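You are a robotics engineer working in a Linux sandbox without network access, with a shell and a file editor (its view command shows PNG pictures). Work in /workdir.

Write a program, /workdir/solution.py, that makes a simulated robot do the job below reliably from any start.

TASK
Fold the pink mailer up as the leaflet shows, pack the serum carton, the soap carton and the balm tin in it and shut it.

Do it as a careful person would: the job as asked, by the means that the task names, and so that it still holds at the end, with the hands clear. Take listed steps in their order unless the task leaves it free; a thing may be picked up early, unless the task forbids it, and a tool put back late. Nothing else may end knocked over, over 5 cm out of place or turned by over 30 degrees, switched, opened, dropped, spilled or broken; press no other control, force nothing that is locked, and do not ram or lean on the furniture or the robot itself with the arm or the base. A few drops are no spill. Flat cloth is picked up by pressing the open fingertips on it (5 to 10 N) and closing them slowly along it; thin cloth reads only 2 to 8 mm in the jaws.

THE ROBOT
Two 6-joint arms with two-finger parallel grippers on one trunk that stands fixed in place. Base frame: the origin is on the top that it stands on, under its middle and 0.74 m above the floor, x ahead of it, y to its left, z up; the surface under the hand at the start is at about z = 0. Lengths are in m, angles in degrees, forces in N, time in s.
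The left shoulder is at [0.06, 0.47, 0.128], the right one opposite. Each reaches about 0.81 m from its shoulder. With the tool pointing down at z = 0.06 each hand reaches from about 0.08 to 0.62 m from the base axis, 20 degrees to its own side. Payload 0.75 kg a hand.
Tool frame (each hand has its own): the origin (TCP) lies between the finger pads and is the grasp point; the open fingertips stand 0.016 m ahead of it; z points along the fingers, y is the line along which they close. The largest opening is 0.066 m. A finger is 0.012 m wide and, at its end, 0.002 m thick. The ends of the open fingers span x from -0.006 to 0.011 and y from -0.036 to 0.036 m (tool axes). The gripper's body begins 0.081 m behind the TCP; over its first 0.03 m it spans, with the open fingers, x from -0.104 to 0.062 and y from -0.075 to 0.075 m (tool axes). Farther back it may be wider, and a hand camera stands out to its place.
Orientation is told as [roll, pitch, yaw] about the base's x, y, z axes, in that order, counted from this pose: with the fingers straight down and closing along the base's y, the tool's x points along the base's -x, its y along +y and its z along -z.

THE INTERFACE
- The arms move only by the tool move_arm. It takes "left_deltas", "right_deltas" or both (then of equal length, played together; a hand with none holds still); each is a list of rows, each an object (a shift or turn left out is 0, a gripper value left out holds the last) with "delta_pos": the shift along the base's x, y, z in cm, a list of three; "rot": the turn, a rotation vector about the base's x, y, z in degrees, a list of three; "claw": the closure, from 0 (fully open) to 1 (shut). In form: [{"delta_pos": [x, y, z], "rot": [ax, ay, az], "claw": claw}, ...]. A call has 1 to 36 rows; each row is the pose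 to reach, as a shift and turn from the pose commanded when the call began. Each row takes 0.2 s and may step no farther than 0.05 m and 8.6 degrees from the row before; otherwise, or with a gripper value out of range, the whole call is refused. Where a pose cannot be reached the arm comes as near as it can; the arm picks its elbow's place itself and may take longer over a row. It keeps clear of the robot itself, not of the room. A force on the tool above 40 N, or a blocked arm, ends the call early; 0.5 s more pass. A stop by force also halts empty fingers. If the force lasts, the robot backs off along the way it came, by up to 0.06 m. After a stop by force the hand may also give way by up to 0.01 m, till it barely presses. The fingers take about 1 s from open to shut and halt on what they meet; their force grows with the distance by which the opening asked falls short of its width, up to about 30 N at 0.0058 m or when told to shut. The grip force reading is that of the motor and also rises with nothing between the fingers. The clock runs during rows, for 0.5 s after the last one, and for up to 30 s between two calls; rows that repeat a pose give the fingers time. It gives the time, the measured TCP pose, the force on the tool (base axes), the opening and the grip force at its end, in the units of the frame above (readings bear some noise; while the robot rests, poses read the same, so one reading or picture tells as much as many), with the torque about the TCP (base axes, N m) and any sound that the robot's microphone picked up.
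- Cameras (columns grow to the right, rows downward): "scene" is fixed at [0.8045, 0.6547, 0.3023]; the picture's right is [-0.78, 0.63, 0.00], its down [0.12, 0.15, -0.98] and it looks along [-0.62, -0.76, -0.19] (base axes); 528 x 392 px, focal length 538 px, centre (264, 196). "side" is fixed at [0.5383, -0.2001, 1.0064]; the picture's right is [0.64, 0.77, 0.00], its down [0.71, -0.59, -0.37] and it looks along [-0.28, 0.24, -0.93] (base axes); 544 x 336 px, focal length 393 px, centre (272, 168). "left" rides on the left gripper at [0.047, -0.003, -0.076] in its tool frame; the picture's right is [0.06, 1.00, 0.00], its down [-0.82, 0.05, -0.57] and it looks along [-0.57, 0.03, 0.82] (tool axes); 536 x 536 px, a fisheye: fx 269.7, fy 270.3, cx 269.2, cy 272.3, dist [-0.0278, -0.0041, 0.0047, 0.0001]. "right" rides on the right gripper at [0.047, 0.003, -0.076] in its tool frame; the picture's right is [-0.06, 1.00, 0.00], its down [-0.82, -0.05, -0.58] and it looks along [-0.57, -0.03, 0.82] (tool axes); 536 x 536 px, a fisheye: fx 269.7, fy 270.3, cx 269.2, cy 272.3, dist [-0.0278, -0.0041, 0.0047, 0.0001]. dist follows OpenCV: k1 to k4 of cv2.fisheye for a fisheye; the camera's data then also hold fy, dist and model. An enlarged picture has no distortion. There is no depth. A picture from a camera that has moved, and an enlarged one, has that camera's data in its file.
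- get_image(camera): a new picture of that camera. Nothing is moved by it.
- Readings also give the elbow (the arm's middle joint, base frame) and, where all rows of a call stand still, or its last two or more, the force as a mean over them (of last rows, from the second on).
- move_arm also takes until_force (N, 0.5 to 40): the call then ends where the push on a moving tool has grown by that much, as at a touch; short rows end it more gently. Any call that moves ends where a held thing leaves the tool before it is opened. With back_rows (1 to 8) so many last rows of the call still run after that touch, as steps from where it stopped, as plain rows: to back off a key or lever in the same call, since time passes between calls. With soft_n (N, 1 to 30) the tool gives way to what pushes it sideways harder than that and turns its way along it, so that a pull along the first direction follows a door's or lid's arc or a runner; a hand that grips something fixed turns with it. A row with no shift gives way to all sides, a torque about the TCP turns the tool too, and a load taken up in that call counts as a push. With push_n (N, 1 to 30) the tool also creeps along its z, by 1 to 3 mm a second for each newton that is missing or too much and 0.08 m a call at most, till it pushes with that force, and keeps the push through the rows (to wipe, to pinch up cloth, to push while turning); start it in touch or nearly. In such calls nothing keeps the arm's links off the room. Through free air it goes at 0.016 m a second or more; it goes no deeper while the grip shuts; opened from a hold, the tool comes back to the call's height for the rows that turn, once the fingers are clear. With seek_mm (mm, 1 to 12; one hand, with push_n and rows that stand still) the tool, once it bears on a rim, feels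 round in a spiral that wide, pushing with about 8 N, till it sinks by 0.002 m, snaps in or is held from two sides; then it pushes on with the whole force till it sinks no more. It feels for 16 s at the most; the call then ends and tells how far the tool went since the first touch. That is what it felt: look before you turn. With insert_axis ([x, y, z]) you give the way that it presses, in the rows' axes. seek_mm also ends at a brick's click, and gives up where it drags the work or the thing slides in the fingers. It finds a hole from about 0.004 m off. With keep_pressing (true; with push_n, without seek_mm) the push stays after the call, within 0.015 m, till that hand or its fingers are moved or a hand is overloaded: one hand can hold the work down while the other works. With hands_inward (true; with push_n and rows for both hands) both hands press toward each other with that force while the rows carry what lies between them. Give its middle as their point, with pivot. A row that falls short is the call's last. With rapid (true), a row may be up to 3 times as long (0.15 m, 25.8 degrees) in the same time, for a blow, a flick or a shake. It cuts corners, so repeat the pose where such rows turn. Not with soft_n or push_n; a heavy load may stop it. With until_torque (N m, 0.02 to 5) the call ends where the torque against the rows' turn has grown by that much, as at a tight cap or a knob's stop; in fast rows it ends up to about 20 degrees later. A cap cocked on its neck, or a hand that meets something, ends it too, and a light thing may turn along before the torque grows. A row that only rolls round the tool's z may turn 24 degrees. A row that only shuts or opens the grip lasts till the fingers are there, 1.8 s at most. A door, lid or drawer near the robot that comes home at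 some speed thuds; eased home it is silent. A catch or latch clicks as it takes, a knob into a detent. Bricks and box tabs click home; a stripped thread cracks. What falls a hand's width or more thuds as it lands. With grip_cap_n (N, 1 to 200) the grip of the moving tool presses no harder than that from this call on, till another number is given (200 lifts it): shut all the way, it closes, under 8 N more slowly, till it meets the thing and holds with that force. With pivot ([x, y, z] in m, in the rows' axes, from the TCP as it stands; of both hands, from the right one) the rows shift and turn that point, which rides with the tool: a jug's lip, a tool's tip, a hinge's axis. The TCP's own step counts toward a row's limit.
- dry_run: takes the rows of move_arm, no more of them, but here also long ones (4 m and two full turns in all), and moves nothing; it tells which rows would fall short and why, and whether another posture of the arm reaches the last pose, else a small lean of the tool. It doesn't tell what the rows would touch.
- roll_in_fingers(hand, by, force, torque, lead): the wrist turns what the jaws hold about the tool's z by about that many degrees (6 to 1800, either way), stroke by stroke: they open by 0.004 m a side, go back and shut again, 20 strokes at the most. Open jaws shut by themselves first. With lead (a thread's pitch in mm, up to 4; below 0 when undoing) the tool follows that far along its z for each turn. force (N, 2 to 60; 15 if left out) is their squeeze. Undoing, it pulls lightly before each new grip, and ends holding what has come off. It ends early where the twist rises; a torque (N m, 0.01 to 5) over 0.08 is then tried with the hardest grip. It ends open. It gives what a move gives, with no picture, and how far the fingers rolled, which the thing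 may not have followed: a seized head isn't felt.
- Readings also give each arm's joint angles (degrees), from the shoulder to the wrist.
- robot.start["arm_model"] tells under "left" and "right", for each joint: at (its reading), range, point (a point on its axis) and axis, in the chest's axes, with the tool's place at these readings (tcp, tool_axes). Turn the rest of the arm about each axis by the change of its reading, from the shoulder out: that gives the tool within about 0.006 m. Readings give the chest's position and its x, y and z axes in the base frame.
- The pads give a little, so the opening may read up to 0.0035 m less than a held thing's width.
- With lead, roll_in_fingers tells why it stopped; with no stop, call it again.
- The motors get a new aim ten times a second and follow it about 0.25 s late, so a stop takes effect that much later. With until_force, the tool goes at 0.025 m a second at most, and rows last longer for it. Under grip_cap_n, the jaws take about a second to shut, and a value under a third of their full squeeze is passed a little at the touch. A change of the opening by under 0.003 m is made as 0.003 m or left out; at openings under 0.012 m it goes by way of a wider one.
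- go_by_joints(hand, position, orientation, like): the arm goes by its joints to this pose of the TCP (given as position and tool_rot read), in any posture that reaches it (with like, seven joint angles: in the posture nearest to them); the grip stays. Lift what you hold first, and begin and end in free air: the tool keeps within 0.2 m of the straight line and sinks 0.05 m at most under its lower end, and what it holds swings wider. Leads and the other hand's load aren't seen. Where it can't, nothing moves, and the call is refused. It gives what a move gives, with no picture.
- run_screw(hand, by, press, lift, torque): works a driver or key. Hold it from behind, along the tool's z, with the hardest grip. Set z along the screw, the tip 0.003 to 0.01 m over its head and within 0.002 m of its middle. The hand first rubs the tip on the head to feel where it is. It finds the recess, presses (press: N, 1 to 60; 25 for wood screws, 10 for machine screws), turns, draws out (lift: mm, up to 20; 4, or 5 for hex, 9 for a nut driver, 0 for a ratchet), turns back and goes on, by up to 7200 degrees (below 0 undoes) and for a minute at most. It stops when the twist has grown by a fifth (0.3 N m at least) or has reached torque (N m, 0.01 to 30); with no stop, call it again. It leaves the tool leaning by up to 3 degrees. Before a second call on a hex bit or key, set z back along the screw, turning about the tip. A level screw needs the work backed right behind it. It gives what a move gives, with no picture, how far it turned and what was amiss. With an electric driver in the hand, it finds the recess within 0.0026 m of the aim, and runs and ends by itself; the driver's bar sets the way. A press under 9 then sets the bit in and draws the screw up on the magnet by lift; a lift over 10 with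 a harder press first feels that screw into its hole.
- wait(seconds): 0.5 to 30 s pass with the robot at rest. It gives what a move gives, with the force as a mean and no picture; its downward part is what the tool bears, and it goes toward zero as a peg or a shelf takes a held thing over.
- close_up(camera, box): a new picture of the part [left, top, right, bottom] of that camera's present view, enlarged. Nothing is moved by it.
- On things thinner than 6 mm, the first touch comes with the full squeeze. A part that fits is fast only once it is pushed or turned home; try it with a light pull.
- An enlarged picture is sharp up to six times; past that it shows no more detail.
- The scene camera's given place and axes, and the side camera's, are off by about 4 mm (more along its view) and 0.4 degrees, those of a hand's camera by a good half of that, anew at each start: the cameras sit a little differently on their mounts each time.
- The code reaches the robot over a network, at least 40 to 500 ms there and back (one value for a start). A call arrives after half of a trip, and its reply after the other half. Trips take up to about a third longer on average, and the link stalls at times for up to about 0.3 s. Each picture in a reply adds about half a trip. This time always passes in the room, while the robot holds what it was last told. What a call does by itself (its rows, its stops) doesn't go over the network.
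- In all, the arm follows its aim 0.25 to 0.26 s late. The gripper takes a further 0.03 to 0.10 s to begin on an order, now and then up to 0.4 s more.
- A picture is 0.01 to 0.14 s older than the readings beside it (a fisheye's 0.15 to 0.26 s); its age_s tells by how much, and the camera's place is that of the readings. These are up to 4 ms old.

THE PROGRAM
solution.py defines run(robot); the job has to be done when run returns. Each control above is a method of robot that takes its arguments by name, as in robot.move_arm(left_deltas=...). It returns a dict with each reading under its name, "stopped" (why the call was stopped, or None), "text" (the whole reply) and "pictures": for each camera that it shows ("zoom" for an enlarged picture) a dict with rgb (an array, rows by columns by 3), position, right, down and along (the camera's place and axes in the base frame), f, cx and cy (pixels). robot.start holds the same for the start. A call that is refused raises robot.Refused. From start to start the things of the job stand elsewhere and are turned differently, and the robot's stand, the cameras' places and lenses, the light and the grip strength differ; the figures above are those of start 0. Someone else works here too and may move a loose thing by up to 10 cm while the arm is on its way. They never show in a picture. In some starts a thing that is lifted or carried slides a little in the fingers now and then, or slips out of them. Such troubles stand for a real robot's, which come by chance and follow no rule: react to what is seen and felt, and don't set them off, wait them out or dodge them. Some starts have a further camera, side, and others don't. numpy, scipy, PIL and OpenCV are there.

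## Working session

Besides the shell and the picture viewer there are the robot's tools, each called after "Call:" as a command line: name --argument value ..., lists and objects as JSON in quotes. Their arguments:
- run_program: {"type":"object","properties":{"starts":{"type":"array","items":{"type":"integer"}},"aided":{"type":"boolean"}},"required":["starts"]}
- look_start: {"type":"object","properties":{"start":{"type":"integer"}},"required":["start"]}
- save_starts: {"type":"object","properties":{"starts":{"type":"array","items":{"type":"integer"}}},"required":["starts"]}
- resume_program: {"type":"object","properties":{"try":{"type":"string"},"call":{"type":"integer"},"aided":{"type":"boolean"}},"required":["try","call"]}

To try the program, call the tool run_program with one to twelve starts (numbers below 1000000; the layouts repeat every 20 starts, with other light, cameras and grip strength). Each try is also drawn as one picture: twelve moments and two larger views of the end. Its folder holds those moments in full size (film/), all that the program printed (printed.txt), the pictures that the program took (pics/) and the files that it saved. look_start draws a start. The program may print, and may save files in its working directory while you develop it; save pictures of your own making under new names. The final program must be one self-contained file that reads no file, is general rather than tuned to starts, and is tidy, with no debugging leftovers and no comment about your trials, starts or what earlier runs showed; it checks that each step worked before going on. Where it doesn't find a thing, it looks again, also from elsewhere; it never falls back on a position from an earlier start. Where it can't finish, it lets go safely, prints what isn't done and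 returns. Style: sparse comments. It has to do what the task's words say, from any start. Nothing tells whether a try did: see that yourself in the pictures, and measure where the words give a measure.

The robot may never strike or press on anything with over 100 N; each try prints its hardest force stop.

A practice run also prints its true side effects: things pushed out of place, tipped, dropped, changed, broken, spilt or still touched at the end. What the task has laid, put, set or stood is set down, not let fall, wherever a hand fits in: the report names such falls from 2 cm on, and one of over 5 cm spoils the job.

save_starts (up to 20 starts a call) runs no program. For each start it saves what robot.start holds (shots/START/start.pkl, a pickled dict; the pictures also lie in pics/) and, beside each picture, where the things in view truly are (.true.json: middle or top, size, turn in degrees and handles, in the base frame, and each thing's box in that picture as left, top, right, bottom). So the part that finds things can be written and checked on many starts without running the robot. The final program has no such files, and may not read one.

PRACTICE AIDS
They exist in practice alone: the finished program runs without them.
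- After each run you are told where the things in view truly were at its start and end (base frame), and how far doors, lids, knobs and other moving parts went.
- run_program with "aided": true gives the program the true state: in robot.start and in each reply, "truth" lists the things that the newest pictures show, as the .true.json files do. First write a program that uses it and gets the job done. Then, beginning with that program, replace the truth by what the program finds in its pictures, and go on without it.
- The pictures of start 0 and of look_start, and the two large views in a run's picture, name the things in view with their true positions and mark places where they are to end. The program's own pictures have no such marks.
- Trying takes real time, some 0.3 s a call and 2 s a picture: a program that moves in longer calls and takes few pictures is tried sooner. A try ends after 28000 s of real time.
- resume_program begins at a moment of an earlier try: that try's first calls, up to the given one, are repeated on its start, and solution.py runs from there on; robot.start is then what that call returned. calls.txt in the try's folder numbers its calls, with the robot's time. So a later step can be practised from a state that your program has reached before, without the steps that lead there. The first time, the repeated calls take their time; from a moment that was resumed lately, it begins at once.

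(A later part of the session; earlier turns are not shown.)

```bash
cd /workdir && cat dev/plan.py dev/devx.py
```

```text
# ---------------------------------------------------------------- the job

AHEAD = vec(1, 0, 0)


def lookout(h, u, z=160): return Pose(vec(u, 165 * SIDE[h], z), inward(h, 18))


class Job(Hands):
    def __init__(self, rig, place):
        super().__init__(rig, place)
        self.holding = None

    def measure(self, h, *names):
        """Takes the mailer's place and the named angles from this hand's picture and the scene camera's, if they show it."""
        before = Shape(self.place, self.angles)
        centre = vec(*self.place[:2], 85 if self.angles.get('back', 0) > 60 else 40)
        view = self.rig.look(h)
        shape = follow(before, [view, self.rig.zoom(centre, 155)], names)
        if shape.fit < .72:
            wide = follow(before, [view, self.rig.zoom(centre, 280)], names, 112, 32, 8)
            shape = wide if wide.fit > shape.fit + .05 else shape
        self.shape = shape  # dev
        if shape.fit > .55:
            self.place = shape.place
            for name in names:
                self.angles.update({part: shape.angles[part] for part in guesses(name)[0]})
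        return shape.fit > .55

    def see(self, h, *names):
        """Looks at the mailer from this hand's side; where that fails, from farther off and at all its loose panels."""
        self.rise(h, 135)
        spot = lookout(h, -25 if any(name[0] == 'back ear' for name in names) else 25)
        if np.linalg.norm(self.aim(h).at - spot.at) > (12 if names else 60):
            self.travel(hold=2, **{h: [spot]})
        if self.measure(h, *names):
            return
        for u, z in ((40, 215), (-10, 190)):
            self.travel(hold=2, **{h: [lookout(h, u, z)]})
            if self.measure(h, *names) or any(self.measure(h, *dict.fromkeys((name, *names))) for name in ('back', 'lid')):
                return
        raise Stuck('the mailer cannot be made out')

    def bend(self, crease):
        """How far a crease stands bent; for a side wall, its three together."""
        return sum(self.angles.get(name, 0) for name in (side_wall(crease[1], 0, 0, 0) if crease[0] == 'outer' else [crease]))

    def closed(self, s): return self.angles.get(('outer', s), 0) > 80

    def square(self, slack=(7, 7, 2.5)):
        """Slides the mailer to where both hands reach all of it; turning it takes both side walls lying flat."""
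        for _ in range(3):
            flat = self.bend(('outer', 1)) < 12
            if (abs(self.place - FOLD_PLACE) * [1, 1, flat] < slack).all():
                return
            self.release()
            for h in HANDS:
                self.rise(h, 135)
            if flat:
                for h in HANDS:
                    self.pin(h, Pose(vec(30, 132 * SIDE[h], 0), inward(h, 14), 0), 6, 90)
                self.drag(HANDS, FOLD_PLACE)
                self.rise('left', 135)
            else:
                self.pin('right', Pose(vec(-10, -39, 0), inward('right', 10, 180), 0), 6, 135)
                self.drag(['right'], np.r_[FOLD_PLACE[:2], self.place[2]])
            self.see('right')

    def hold(self, h, u, v, axes):
        if self.holding != (h, u, v):
            near = self.aim(h).at[2] < 30
            self.rise(h, 22)
            self.pin(h, Pose(vec(u, v, 0), axes, 0), 24, 18 if near else 130)
            self.holding = h, u, v
            self.see(other(h))
            if np.linalg.norm(self.pose(h).at[:2] - [u, v]) > 14:
                raise Stuck('the mailer has moved under the fingers')

    def lift_front(self):
        self.hold('left', -18, -22, ori(-35, 38, 90))
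        self.lift('right', vec(59, -28, 0), AHEAD, 61.3, 64, 15)
        self.angles['front'] = 25
        self.see('right', 'front')

    def fold_front(self):
        self.hold('left', -18, -22, ori(-35, 38, 90))
        self.fold('right', vec(59, -22, 0), AHEAD, 61.3, ori(150, 45, 90), 0, 166, 9, 10)
        self.angles.update({'front': 96, ('front ear', 1): -45, ('front ear', -1): -45})
        self.see('right', 'front')

    def hold_beside(self, h, u):
        self.hold(other(h), u, *((45, ori(-65, 35, 90)) if h == 'right' else (-39, inward('right', 10, 180))))

    def lift_back_ear(self, h):
        self.hold_beside(h, -84)
        self.lift(h, vec(-84, 94.5 * SIDE[h], 0), vec(0, SIDE[h], 0), 55.8, 62, 7)
        self.angles['back ear', SIDE[h]] = 25
        self.see(h, ('back ear', SIDE[h]))

    def fold_back_ear(self, h):
        self.hold_beside(h, -84)
        self.fold(h, vec(-84, 94.5 * SIDE[h], 0), vec(0, SIDE[h], 0), 55.8, inward(h, 32), 46, 173, 2)
        self.angles['back ear', SIDE[h]] = 92
        self.see(h, ('back ear', SIDE[h]))

    def fold_front_ear(self, h):
        self.hold_for_side(h)
        self.sweep_front_ear(h)
        self.crease_front_ear(h)
        self.angles.update({('front ear', SIDE[h]): 94, 'front': 88})
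        self.see(h, 'front', ('front ear', SIDE[h]))

    def hold_for_side(self, h):
        if h == 'left':
            self.hold_beside(h, -24)
        else:
            self.hold_box()

    def hold_box(self):
        if self.holding != 'wall':
            self.take_side('left')
            self.holding = 'wall'
            self.gripping('left', 5, 14, 'the side wall')
            self.see('right')

    def lift_side(self, h):
        s = SIDE[h]
        self.hold_for_side(h)
        self.lift(h, vec(0, 162.5 * s, 0), vec(0, s, 0), 62.7, 70, 9)
        self.angles.update(side_wall(s, 0, 0, 23))
        self.see(h, ('outer', s))

    def crease_side(self, h):
        s = SIDE[h]
        self.hold_for_side(h)
        self.raise_side(h)
        self.crease_top(h)
        self.angles.update(side_wall(s, 41, 54, 26))
        self.see(h, ('outer', s))

    def hold_back_wall(self):
        for _ in range(3):
            if self.holding != 'back ear':
                self.holding = None
                self.see('right', 'back')
                self.raise_back_wall(self.angles.get('back', 0))
                self.holding, self.angles['back'] = 'back ear', 88
            self.see('left', 'back')
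            if self.angles['back'] > 83:
                return
            self.release()
        raise Stuck('the back wall does not stand')

    def release(self):
        if self.holding == 'back ear':
            self.leave_back_ear()
            if not self.closed(1):
                self.angles['back'] = .55 * self.angles['back'] - 5
        elif self.holding == 'wall':
            self.let_side_go('left')
        elif self.holding in (('tuck', 'left'), ('tuck', 'right')):
            self.leave_tuck(self.holding[1], self.angles.get('tuck', 0))
        elif self.holding == 'item' and self.rig.width('left') > 15:
            self.put_back()
        self.holding, self.rig.carrying = None, False

    def close_side(self, h):
        """Rolls the wall over the ears; each of its two tabs clicks as it goes home."""
        s, heard = SIDE[h], self.rig.heard
        for _ in range(3):
            self.hold_back_wall() if h == 'left' else self.hold_box()
            self.roll_side(h)
            self.leave_side(h)
            self.angles.update(side_wall(s, 90, 85, 95))
            self.see(h, ('outer', s))
            for _ in range(2):
                if self.closed(s) and self.rig.heard < heard + 2:
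                    self.seat_side(h)
            if self.rig.heard >= heard + 2:
                break
        if h == 'left':
            self.release()
        self.see('right', ('outer', s))

    def bring_box(self):
        self.hold_box()
        self.rig.travel(right=[Pose(vec(300, -300, 190), inward('right', 10))])
        self.drag(['left'], PACK_PLACE)
        self.release()
        self.see('left')
        if (abs(self.place - PACK_PLACE) > [16, 16, 9]).any():
            raise Stuck('the box is not where it is to be packed')

    def gripping(self, h, least, most, what):
        if not least < self.rig.width(h) < most:
            raise Stuck('%s is not between the fingers' % what)

    def spot(self, item): return Finder(item, self.rig.look('left')).search()

    def find(self, item):
        for x, y, yaw in ((290, 215, 80), (330, 130, 40), (300, 320, 70), (275, 10, 0), (360, 40, 20), (230, 250, 90)):
            self.rise('left', 135)
            self.rig.travel(hold=2, left=[Pose(vec(x, y, 150), Rz(yaw) @ ori(180, 8, 180))])
            found = self.spot(item)
            if found:
                return found
        raise Stuck('the %s is nowhere to be seen' % item.name)

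    def reach_for(self, item):
        """Brings the open fingers over the item till it is seen to lie right under them; gives the pose to grip it at."""
        def grip_at(p, R):
            yaw = np.interp(p[1], [110, 170], [0, 70]) if item.round else (atan(R[1, 0], R[0, 0]) + 62) % 180 - 62
            return item.grip.within(p, Rz(min(yaw, 104)))
        take = grip_at(*self.find(item))
        for _ in range(5):
            far = np.linalg.norm((self.rig.arms['left'].aim.at - take.at)[:2]) > 15
            if far:
                self.rise('left', 100)
            self.rig.travel(left=[take.moved(95 * UP)] * int(far) + [take.moved(38 * UP)])
            self.rig.settle('left', tries=1)
            before, take = take, grip_at(*self.spot(item) or self.find(item))
            if np.linalg.norm(take.at - before.at) < 7 and self.rig.arms['left'].aim.at[2] < 70:
                return take
        raise Stuck('the %s does not stay put' % item.name)

    def slide_of(self, item):
        """How far the held item has slid along its length and its height."""
        hand, grip = self.rig.pose('left'), item.grip
        R = hand.axes @ grip.axes.T
        p = hand.at - R @ grip.at
        rating, now, turned = Finder(item, self.rig.look('left')).climb(p, R, (1, 0, 1, 0, 1, 0))
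        slide = R.T @ (now - p) * (rating > .5)
        print('held', item.name, round(rating, 2), (R.T @ (now - p)).round(1), vr(R.T @ turned).round(1), round(self.rig.width('left'), 1))  # dev
        return np.clip(slide - np.clip(slide, -2, 2), -14, 14)

    def put_back(self):
        rig, held = self.rig, self.taken.but(width=0)
        if np.linalg.norm((rig.pose('left').at - held.at)[:2]) > 15:
            self.rise('left', 100)
            rig.travel(left=[held.moved(90 * UP)])
        rig.go(step=10, left=[held])
        rig.go(hold=3, left=[self.taken])
        self.rise('left', 100)

    def pack(self, item):
        rig, wide = self.rig, item.size[1]
        take = self.taken = self.reach_for(item)
        rig.go(step=10, left=[take.moved((item.size[2] - 3) * UP)])
        rig.settle('left')
        rig.go(step=10, left=[take])
        rig.go(hold=5, left=[take.but(width=0)])
        self.holding, rig.carrying = 'item', True
        self.gripping('left', wide - 5, wide + 3, 'the ' + item.name)
        held = item.grip.but(width=0)
        put = held.within(vec(*item.spot, CARD + wide / 2 * abs(sin(item.tilt))), Rx(item.tilt))
        rig.go(step=15, left=[take.moved(80 * UP).but(width=0)])
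        gate = [held.moved(vec(35, 170, 95))] * int(self.aim('left').at[1] > 140)
        self.travel(left=gate + [put.moved(vec(10, 10, 85))])
        if not self.measure('left'):
            raise Stuck('the box cannot be made out')
        put = put.moved(-self.slide_of(item))
        self.gripping('left', wide - 5, wide + 3, 'the ' + item.name)
        self.go(step=15, left=[put.moved(70 * UP), put.moved(30 * UP)])
        rig.settle('left')
        self.go(step=6, left=[put.moved(-UP)])
        self.holding, rig.carrying = None, False
        self.go(hold=3, left=[put.but(width=wide + 5)])
        self.go(step=15, hold=1, left=[put.moved(by).but(width=wide + 5) for by in (60 * UP, vec(15, 15, 95))])
        found = self.spot(item)
        if not found or (abs(self.local(Pose(*found)).at[:2]) > [45, 80]).any():
            raise Stuck('the %s is not in the box' % item.name)
        self.see('left')

    def hold_tuck(self, h):
        if self.holding != ('tuck', h):
            self.take_tuck(h, self.angles.get('tuck', 0))
            self.holding = 'tuck', h
            self.gripping(h, .6, 6, 'the tuck flap')
            self.go(**{h: [self.aim(h).but(push=-8 * UP)]})

    def fold_tuck(self):
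        self.hold_tuck('left')
        self.crease_tuck('left')
        self.angles['tuck'] = 55
        self.see('right', 'tuck')

    def fold_wing(self, h):
        self.hold_tuck(other(h))
        if h == 'left':
            self.see(h)
        self.pinch_wing(h)
        self.leave_wing(h)
        self.angles['wing', SIDE[h]] = 96
        self.see(h, ('wing', SIDE[h]))
        self.release()
        self.see(other(h))

    def shut(self):
        self.shut_lid()
        self.angles.update(lid=90, tuck=90)
        self.see('right', 'lid')

    def stages(self):
        """In the leaflet's order: the action, its argument, and the crease that has to stand at so many degrees after it."""
        yield self.square, None, None, 0
        yield self.lift_front, None, 'front', 13
        yield self.fold_front, None, 'front', 84
        for h in ('right', 'left'):
            yield self.lift_back_ear, h, ('back ear', SIDE[h]), 14
            yield self.fold_back_ear, h, ('back ear', SIDE[h]), 82
        for h in HANDS:
            yield self.fold_front_ear, h, ('front ear', SIDE[h]), 80
            yield self.lift_side, h, ('outer', SIDE[h]), 14
            yield self.crease_side, h, ('outer', SIDE[h]), 92
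            yield self.close_side, h, ('outer', SIDE[h]), 250
        yield self.bring_box, None, None, 0
        for item in ITEMS:
            yield self.pack, item, None, 0
        yield self.fold_tuck, None, 'tuck', 28
        for h in ('right', 'left'):
            yield self.fold_wing, h, ('wing', SIDE[h]), 84
        yield self.shut, None, 'lid', 82

    def let_go(self):
        """Opens both hands and draws them back the way their fingers point."""
        self.release()
        for h in HANDS:
            now = self.pose(h)
            if now.at[2] < 150:
                now = now.but(width=min(now.width + 16, OPEN))
                back = now.moved(-70 * now.axes[:, 2])
                self.go(hold=3, **{h: [now]})
                self.go(step=15, **{h: [back, back.moved(max(140 - back.at[2], 0) * UP)]})

    def do(self, action, argument, crease, least):
        """Tries a step till it is seen to have worked."""
        why = None
        for _ in range(5):
            try:
                if why:
                    print('Starting a step anew, as', why)
                    self.let_go()
                    self.see('right', *[crease] * bool(crease))
                    if crease and self.bend(crease) >= least:
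                        return
                why = None
                if not self.closed(1):
                    self.square((18, 18, 7))
                action(*[argument] * bool(argument))
                if not crease or self.bend(crease) >= least:
                    return
            except Stuck as trouble:
                why = str(trouble)
        raise Stuck(why or 'the card did not keep its fold')


def run(robot):
    rig, job, todo = Rig(robot), None, ['folding, packing and shutting the mailer']
    try:
        job = Job(rig, calibrate(rig))
        job.see('right')
        stages = list(job.stages())
        todo = [' '.join(filter(None, (action.__name__.replace('_', ' '), getattr(what, 'name', what)))) for action, what, *_ in stages]
        for stage in stages:
            job.do(*stage)
            todo.pop(0)
        print('The mailer is folded, packed and shut.')
    except Stuck as trouble:
        print('Stopped, as %s. Not done: %s.' % (trouble, ', '.join(todo)))
        if job:
            with contextlib.suppress(Stuck):
                job.let_go()


# ---- dev only
import sys, traceback, pickle, time
np.set_printoptions(suppress=True,linewidth=200,precision=1)
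SHORT={'front wall':'front','back wall':'back','lid':'lid'}
for _w,_s in (('left',-1),('right',1)):
    for _a,_b in (('front ear','front ear'),('back ear','back ear'),('outer wall','outer'),('wall top','top'),('inner wall','inner'),('lid wing','wing')): SHORT[_w+' '+_a]=(_b,_s)
def truth(r): return {t['name'].replace('pink mailer ',''):t for t in r.get('truth',[])}
def tangles(r): return {SHORT.get(k,'tuck' if 'tuck' in k or 'flap' in k else k):t['now'] for k,t in truth(r).items() if 'now' in t}
def sname(k): return k if isinstance(k,str) else ''.join(w[:2] for w in k[0].split())+'+-'[k[1]<0]
def tplace(T):
    c=np.array(T['pink mailer']['centre'])[:2]*1000; a=wrap(2*(T['pink mailer']['yaw']-90))/2
    loc={'front wall':(59,0),'back wall':(-59,0),'left outer wall':(0,-98),'right outer wall':(0,98)}
    A=np.array([(0,0)]+[loc[k] for k in loc if k in T]); B=np.array([c]+[np.array(T[k]['pivot'][:2])*1000 for k in loc if k in T])
    return least_squares(lambda x:np.r_[(A@Rz(x[2])[:2,:2].T+x[:2]-B).ravel(),(x[2]-a)*1.0],[*c,a]).x
DRY=False
class D: chunk={}; log=[]; looks=[]; marks={}; job=None; gauge=np.zeros(3); known={}; rig=None
def packed(view):
    v={k:x for k,x in view.items() if k not in('pink','light','rgb','tint')}; v['png']=cv2.imencode('.png',view['rgb'])[1]; return v
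_call0=Rig.call
def _call(self,name,**args):
    reply=_call0(self,name,**args)
    D.known.update(truth(reply)); D.rig=self
    st=[(f.name,f.lineno) for f in traceback.extract_stack()[:-1] if f.filename.endswith('solution.py') and f.name not in('<lambda>','send','_chunked','go','travel','<module>','run')]
    D.log.append(dict(name=name,stack=st,args={k:(len(v) if 'deltas' in k else v) for k,v in args.items()},reply={k:v for k,v in reply.items() if k not in('pictures','arm_model')},
        aim={h:tuple(a.aim) for h,a in self.arms.items()},pose={h:tuple(self.pose(h)) for h in HANDS},low={h:a.low for h,a in self.arms.items()},place=None if D.job is None else D.job.place.copy()))
    return reply
Rig.call=_call
def state_of(job):
    return dict(t=job.rig.reply['t'],p=job.rig.reply['right_position'],arms={h:dict(vars(a),aim=tuple(a.aim),sent=tuple(a.sent)) for h,a in job.rig.arms.items()},calls=len(D.log)+D.base,gauge=D.gauge,known=dict(D.known),
        job={k:pickle.loads(pickle.dumps(v)) for k,v in vars(job).items() if k not in('rig','shape','taken')},scene_fix=job.rig.scene_fix,scene=dict(D.scene,rgb=D.scene['rgb'][...,:0]))
def restore(robot,S):
    rig=Rig(robot); rig.scene_fix=S['scene_fix']; robot.start.setdefault('pictures',{})['scene']=D.scene=S['scene']
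    for h,a in S['arms'].items():
        vars(rig.arms[h]).update(a)
        for k in ('aim','sent'): setattr(rig.arms[h],k,Pose(*a[k]))
    job=Job(rig,S['job']['place']); vars(job).update(S['job']); D.gauge=S['gauge']; D.known=dict(S['known']); D.base=S['calls']
    return job
_camera=Rig.camera; D.views=[]
def _cam(self,picture,name):
    v=_camera(self,picture,name)
    if picture is not D.scene: D.views.append(v)
    return v
Rig.camera=_cam
def recorded(f,tag):
    def g(job,*a):
        D.views=[]; place,angles=job.place.copy(),dict(job.angles); out=f(job,*a)
        fresh={}
        for e in D.log[-len(D.views):]: fresh.update(truth(e['reply']))
        L=dict(tag=tag,call=len(D.log)+D.base,step=D.step,hand=a[0] if tag=='mailer' else 'left',names=a[1:] if tag=='mailer' else (a[0].name,),views=[packed(v) for v in D.views],place=place,angles=angles,truth=dict(D.known),fresh=fresh,gauge=D.gauge,
            poses={k:tuple(job.rig.pose(k)) for k in HANDS},out=out,fixed=True)
        if tag=='mailer': L.update(fit=job.shape.fit,got=(job.shape.place,job.shape.angles))
        D.looks.append(L); return out
    return g
_send=Rig.send
def _chunked(self,rows,**o):
    names=[f.name for f in traceback.extract_stack()]
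    n=max([c for k,c in D.chunk.items() if k in names]+[0])
    if not n or DRY: return _send(self,rows,**o)
    for i in range(0,max(map(len,rows.values())),n): _send(self,{h:r[i:i+n] for h,r in rows.items()},**o)
Rig.send=_chunked
def dry_spot(job,item):
    if job.aim('left').at[1]<100: return Pose(vec(*item.spot,CARD),np.eye(3)).within(*placed(job.place))[:2]
    return vec({'b':341,'so':268}.get(item.name[0],268 if item.name[1]=='o' else 198),225,9),Rz(float(__import__('os').environ.get('YAW',90)))
def dev_run(robot,first=None,last=None,chunk={},flat=False):
    D.chunk=chunk; D.base=0; D.step='calibrate'; D.known.update(truth(robot.start)); job=None; D.scene=robot.start.get('pictures',{}).get('scene')
    if DRY: Job.measure=lambda *a:True; Job.spot=dry_spot; Job.gripping=lambda *a:None; Job.slide_of=lambda *a:np.zeros(3)
    else: Job.measure=recorded(Job.measure,'mailer'); Job.spot=recorded(Job.spot,'item'); Job.slide_of=recorded(Job.slide_of,'held')
    try:
        if first and not flat: job=restore(robot,min(STATES,key=lambda S:abs(S.get('t',0)-robot.start['t'])+1000*abs(vec(*S.get('p',[0,0,0]))-robot.start['right_position']).sum()))
        elif DRY: rig=Rig(robot); [rig.jump(h,PARK[h]) for h in HANDS]; job=Job(rig,vec(*D.dry_place))
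        else:
            rig=Rig(robot); job=Job(rig,calibrate(rig))
            if 'pink mailer' in D.known: D.gauge=job.place-tplace(D.known)
        D.job=job
        S=list(job.stages()); names=[s[0].__name__+('_'+getattr(s[1],'name',s[1]).split()[0] if s[1] else '') for s in S]
        if flat:
            job.place=vec(250,10,0); job.angles={('outer',1):90}; Job.measure=lambda *a:True; Job.see=lambda j,h,*a:j.rise(h,135)
        elif not first: job.see('right')
        for name,stage in list(zip(names,S))[names.index(first) if first else 0:names.index(last)+1 if last else None]:
            D.step=name; D.marks[name]=state_of(job)
            if DRY: print('\n==',name,file=sys.stderr)
            job.do(*stage)
        print('DONE',D.step); D.marks['end']=state_of(job)
    except Stuck as e:
        print('STUCK in',D.step,e)
        if DRY: raise
    finally:
        if not DRY: pickle.dump(dict(log=D.log,looks=D.looks,marks=D.marks,base=D.base,gauge=D.gauge),open('dev.pkl','wb'))
```

```bash
cd /workdir && cp -r dev /tmp/dev_bak_066 && ./mk '' && python3 dev/sim.py 2>&1 | grep -E "clear|body|dry|Error|Stuck" | tail -20; cat dev/tools.py | head -60; cat dev/h.py; cat dev/ev.py
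```

```text
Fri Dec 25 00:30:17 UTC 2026
! 25 hold_beside/hold/rise left body at z 3
! 64 fold hands clear by 13 at row 20
! 65 fold hands clear by 15 at row 0
! 140 crease_front_ear hands clear by 14 at row 2
dry ok 309 calls 685 s
import sys,glob,json,os
from PIL import Image, ImageDraw
_d=os.path.dirname(os.path.abspath(__file__))
for _f in open(_d+'/LIB').read().split(): exec(compile(open(_d+'/'+_f).read(),_f,'exec'))
sys.path.insert(0,_d+'/..')
from sheet import sheet
def rundir(pat): return sorted(glob.glob('/workdir/runs/'+pat))[-1]
def load(pat,f='log.pkl'): return pickle.load(open(rundir(pat)+'/'+f,'rb'))
def dense(P,step=4.):
    out=[]
    for a,b in zip(P,np.roll(P,-1,0)):
        n=max(1,int(np.linalg.norm(b-a)/step)); out+=[a+(b-a)*k/n for k in range(n)]
    return np.array(out)
def overlay(c,place,q={},scale=1,gain=1.0):
    im=cv2.resize(np.clip(c['rgb']*gain,0,255).astype(np.uint8),None,fx=scale,fy=scale,interpolation=cv2.INTER_CUBIC)
    F=frames(q,placed(place))
    for n,P in [(n,v[3]) for n,v in PANELS.items()]+[('floor',s) for s in SLOTS]:
        P=dense(P); X=F[n][0]+np.c_[P,np.full(len(P),CARD/2)]@F[n][1].T
        uv=project(c,X)*scale-0.5
        if np.abs(uv).max()<5000: cv2.polylines(im,[np.round(uv*16).astype(np.int32)],True,(0,255,0),1,cv2.LINE_AA,4)
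    return im
class Fake:
    def __init__(s,start): s.start=start
def zooms(pat,cols=4,scale=.75,gain=1.5,kind='zoom',pick=None):
    fs=[f for f in sorted(glob.glob(rundir(pat)+'/pics/*'+kind+'.png')) if '/000_' not in f]
    if pick is not None: fs=[fs[i] for i in pick]
    sheet([np.clip(np.array(Image.open(f))[...,:3]*gain,0,255).astype(np.uint8) for f in fs],min(cols,len(fs)),'/workdir/v/a.png',scale,[os.path.basename(f)[:-4] for f in fs])
def dev(pat): return load(pat,'dev.pkl')
def trace(pat,a=0,b=9999,hands=HANDS,only=None,full=False):
    d=dev(pat) if isinstance(pat,str) else pat; last={}; pl=None; n=len(d['log'])
    if a<0: a+=n+d['base']+1
    for i,e in enumerate(d['log'],d['base']+1):
        r=e['reply']; T=truth(r); st='/'.join(f for f,_ in e['stack'] if f not in('dev_run','_call','until','against','do','t_measure','gather','look','zoom'))
        show=a<=i<=b and (only is None or only in st)
        if 'pink mailer' in T: pl=tplace(T)+d['gauge']
        A=tangles(r); ch={k:v for k,v in A.items() if abs(v-last.get(k,0))>1.5}; last.update(ch)
        if e['name'] in('get_image','close_up'):
            if show and (ch or e['name']=='close_up' and e['args']['camera']=='scene'): print(i,'   see',pl,' '.join('%s=%.0f'%(sname(k),v) for k,v in ch.items()))
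            continue
        if not show: continue
        out='%d %s:%d'%(i,st[-44:],e['stack'][-1][1] if e['stack'] else 0); p,R=placed(e['place'] if e['place'] is not None else [0,0,0])
        for h in hands:
            if h+'_deltas' in e['args'] or full or r.get('stopped'):
                at=R.T@(e['pose'][h][0]-p); aim=R.T@(e['aim'][h][0]-p); f=R.T@vec(*r[h+'_wrist_force']); push=R.T@e['aim'][h][3]
                out+=' |%s %s d%s F%s P%s w%.1f'%(h[0].upper(),at.round().astype(int),(at-aim),f.round().astype(int),push.round().astype(int),1000*r[h+'_grip_width'])
        if pl is not None and e['place'] is not None and abs((pl-e['place'])*[1,1,2]).max()>2.5: out+=' M%s'%(pl-e['place'])
        if ch: out+=' '+' '.join('%s=%.0f'%(sname(k),v) for k,v in ch.items())
        if r.get('stopped'): out+=' STOP '+r['stopped'][:60]
        if 'click' in r['text']: out+=' CLICK%d'%r['text'].count('click')
        print(re.sub(r'\[ +','[',re.sub(' +',' ',out)))
def unpack(v):
    v=dict(v); v['rgb']=cv2.imdecode(v.pop('png'),1); return v
exec(open('/workdir/dev/tools.py').read().replace("os.path.abspath(__file__)","'/workdir/dev/tools.py'"))
exec(open('/workdir/dev/handmodel.py').read())
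exec(open('/workdir/dev/h.py').read())
HAND_DOUBT,FIXED_DOUBT=vec(.7,.7,.7,.15,.15,.15),vec(1,1,1,.12,.12,.12)
ALL=np.ones(len(NAMES),bool)
def truth_of(d,i):
    L=d['looks'][i]; A=tangles({'truth':L['truth'].values()})
    fresh={}
    for e in d['log'][L['call']-d['base']-len(L['views']):L['call']-d['base']]: fresh.update(truth(e['reply']))
    F=tangles({'truth':fresh.values()})
    return tplace(fresh if 'pink mailer' in fresh else L['truth'])+L['gauge'],A,F
def views_of(L,cams=None,use=('scene',)):
    out=[]
    for v in L['views']:
        if v['name'] in HANDS: out.append(dict(develop(unpack(v)),doubt=HAND_DOUBT))
        elif v['name'] in use:
            v=develop(unpack(v)); out.append(dict(shifted(v,cams[v['name']]),doubt=FIXED_DOUBT) if cams else dict(v,doubt=vec(5,5,5,.5,.5,.5)))
    return out
def cams_of(d,use):
    L=d['looks'][0]; V=views_of(L,None,use); s=refine(Shape(L['place'],{}),V,ALL,{},(30,22,15,9,6,4,3,2))
    return {v['name']:c for v,c in zip(V,s.cameras)},s
def show(shape,views,scale=1,gain=1.2):
    ims=[]
    for v,c in zip(views,shape.cameras):
        v=shifted(v,c); e=shape.edges(v,ALL); im=cv2.resize(np.clip(v['rgb']*gain,0,255).astype(np.uint8),None,fx=scale,fy=scale,interpolation=cv2.INTER_CUBIC)
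        for p,r in zip(e['at'],e['rim']): cv2.circle(im,tuple(np.round((p*scale-.5)*16).astype(int).tolist()),16,(0,255,0) if r else (0,120,255),-1,cv2.LINE_AA,4)
        ims.append(im[:int(392*scale),:int(528*scale)])
    return ims
```

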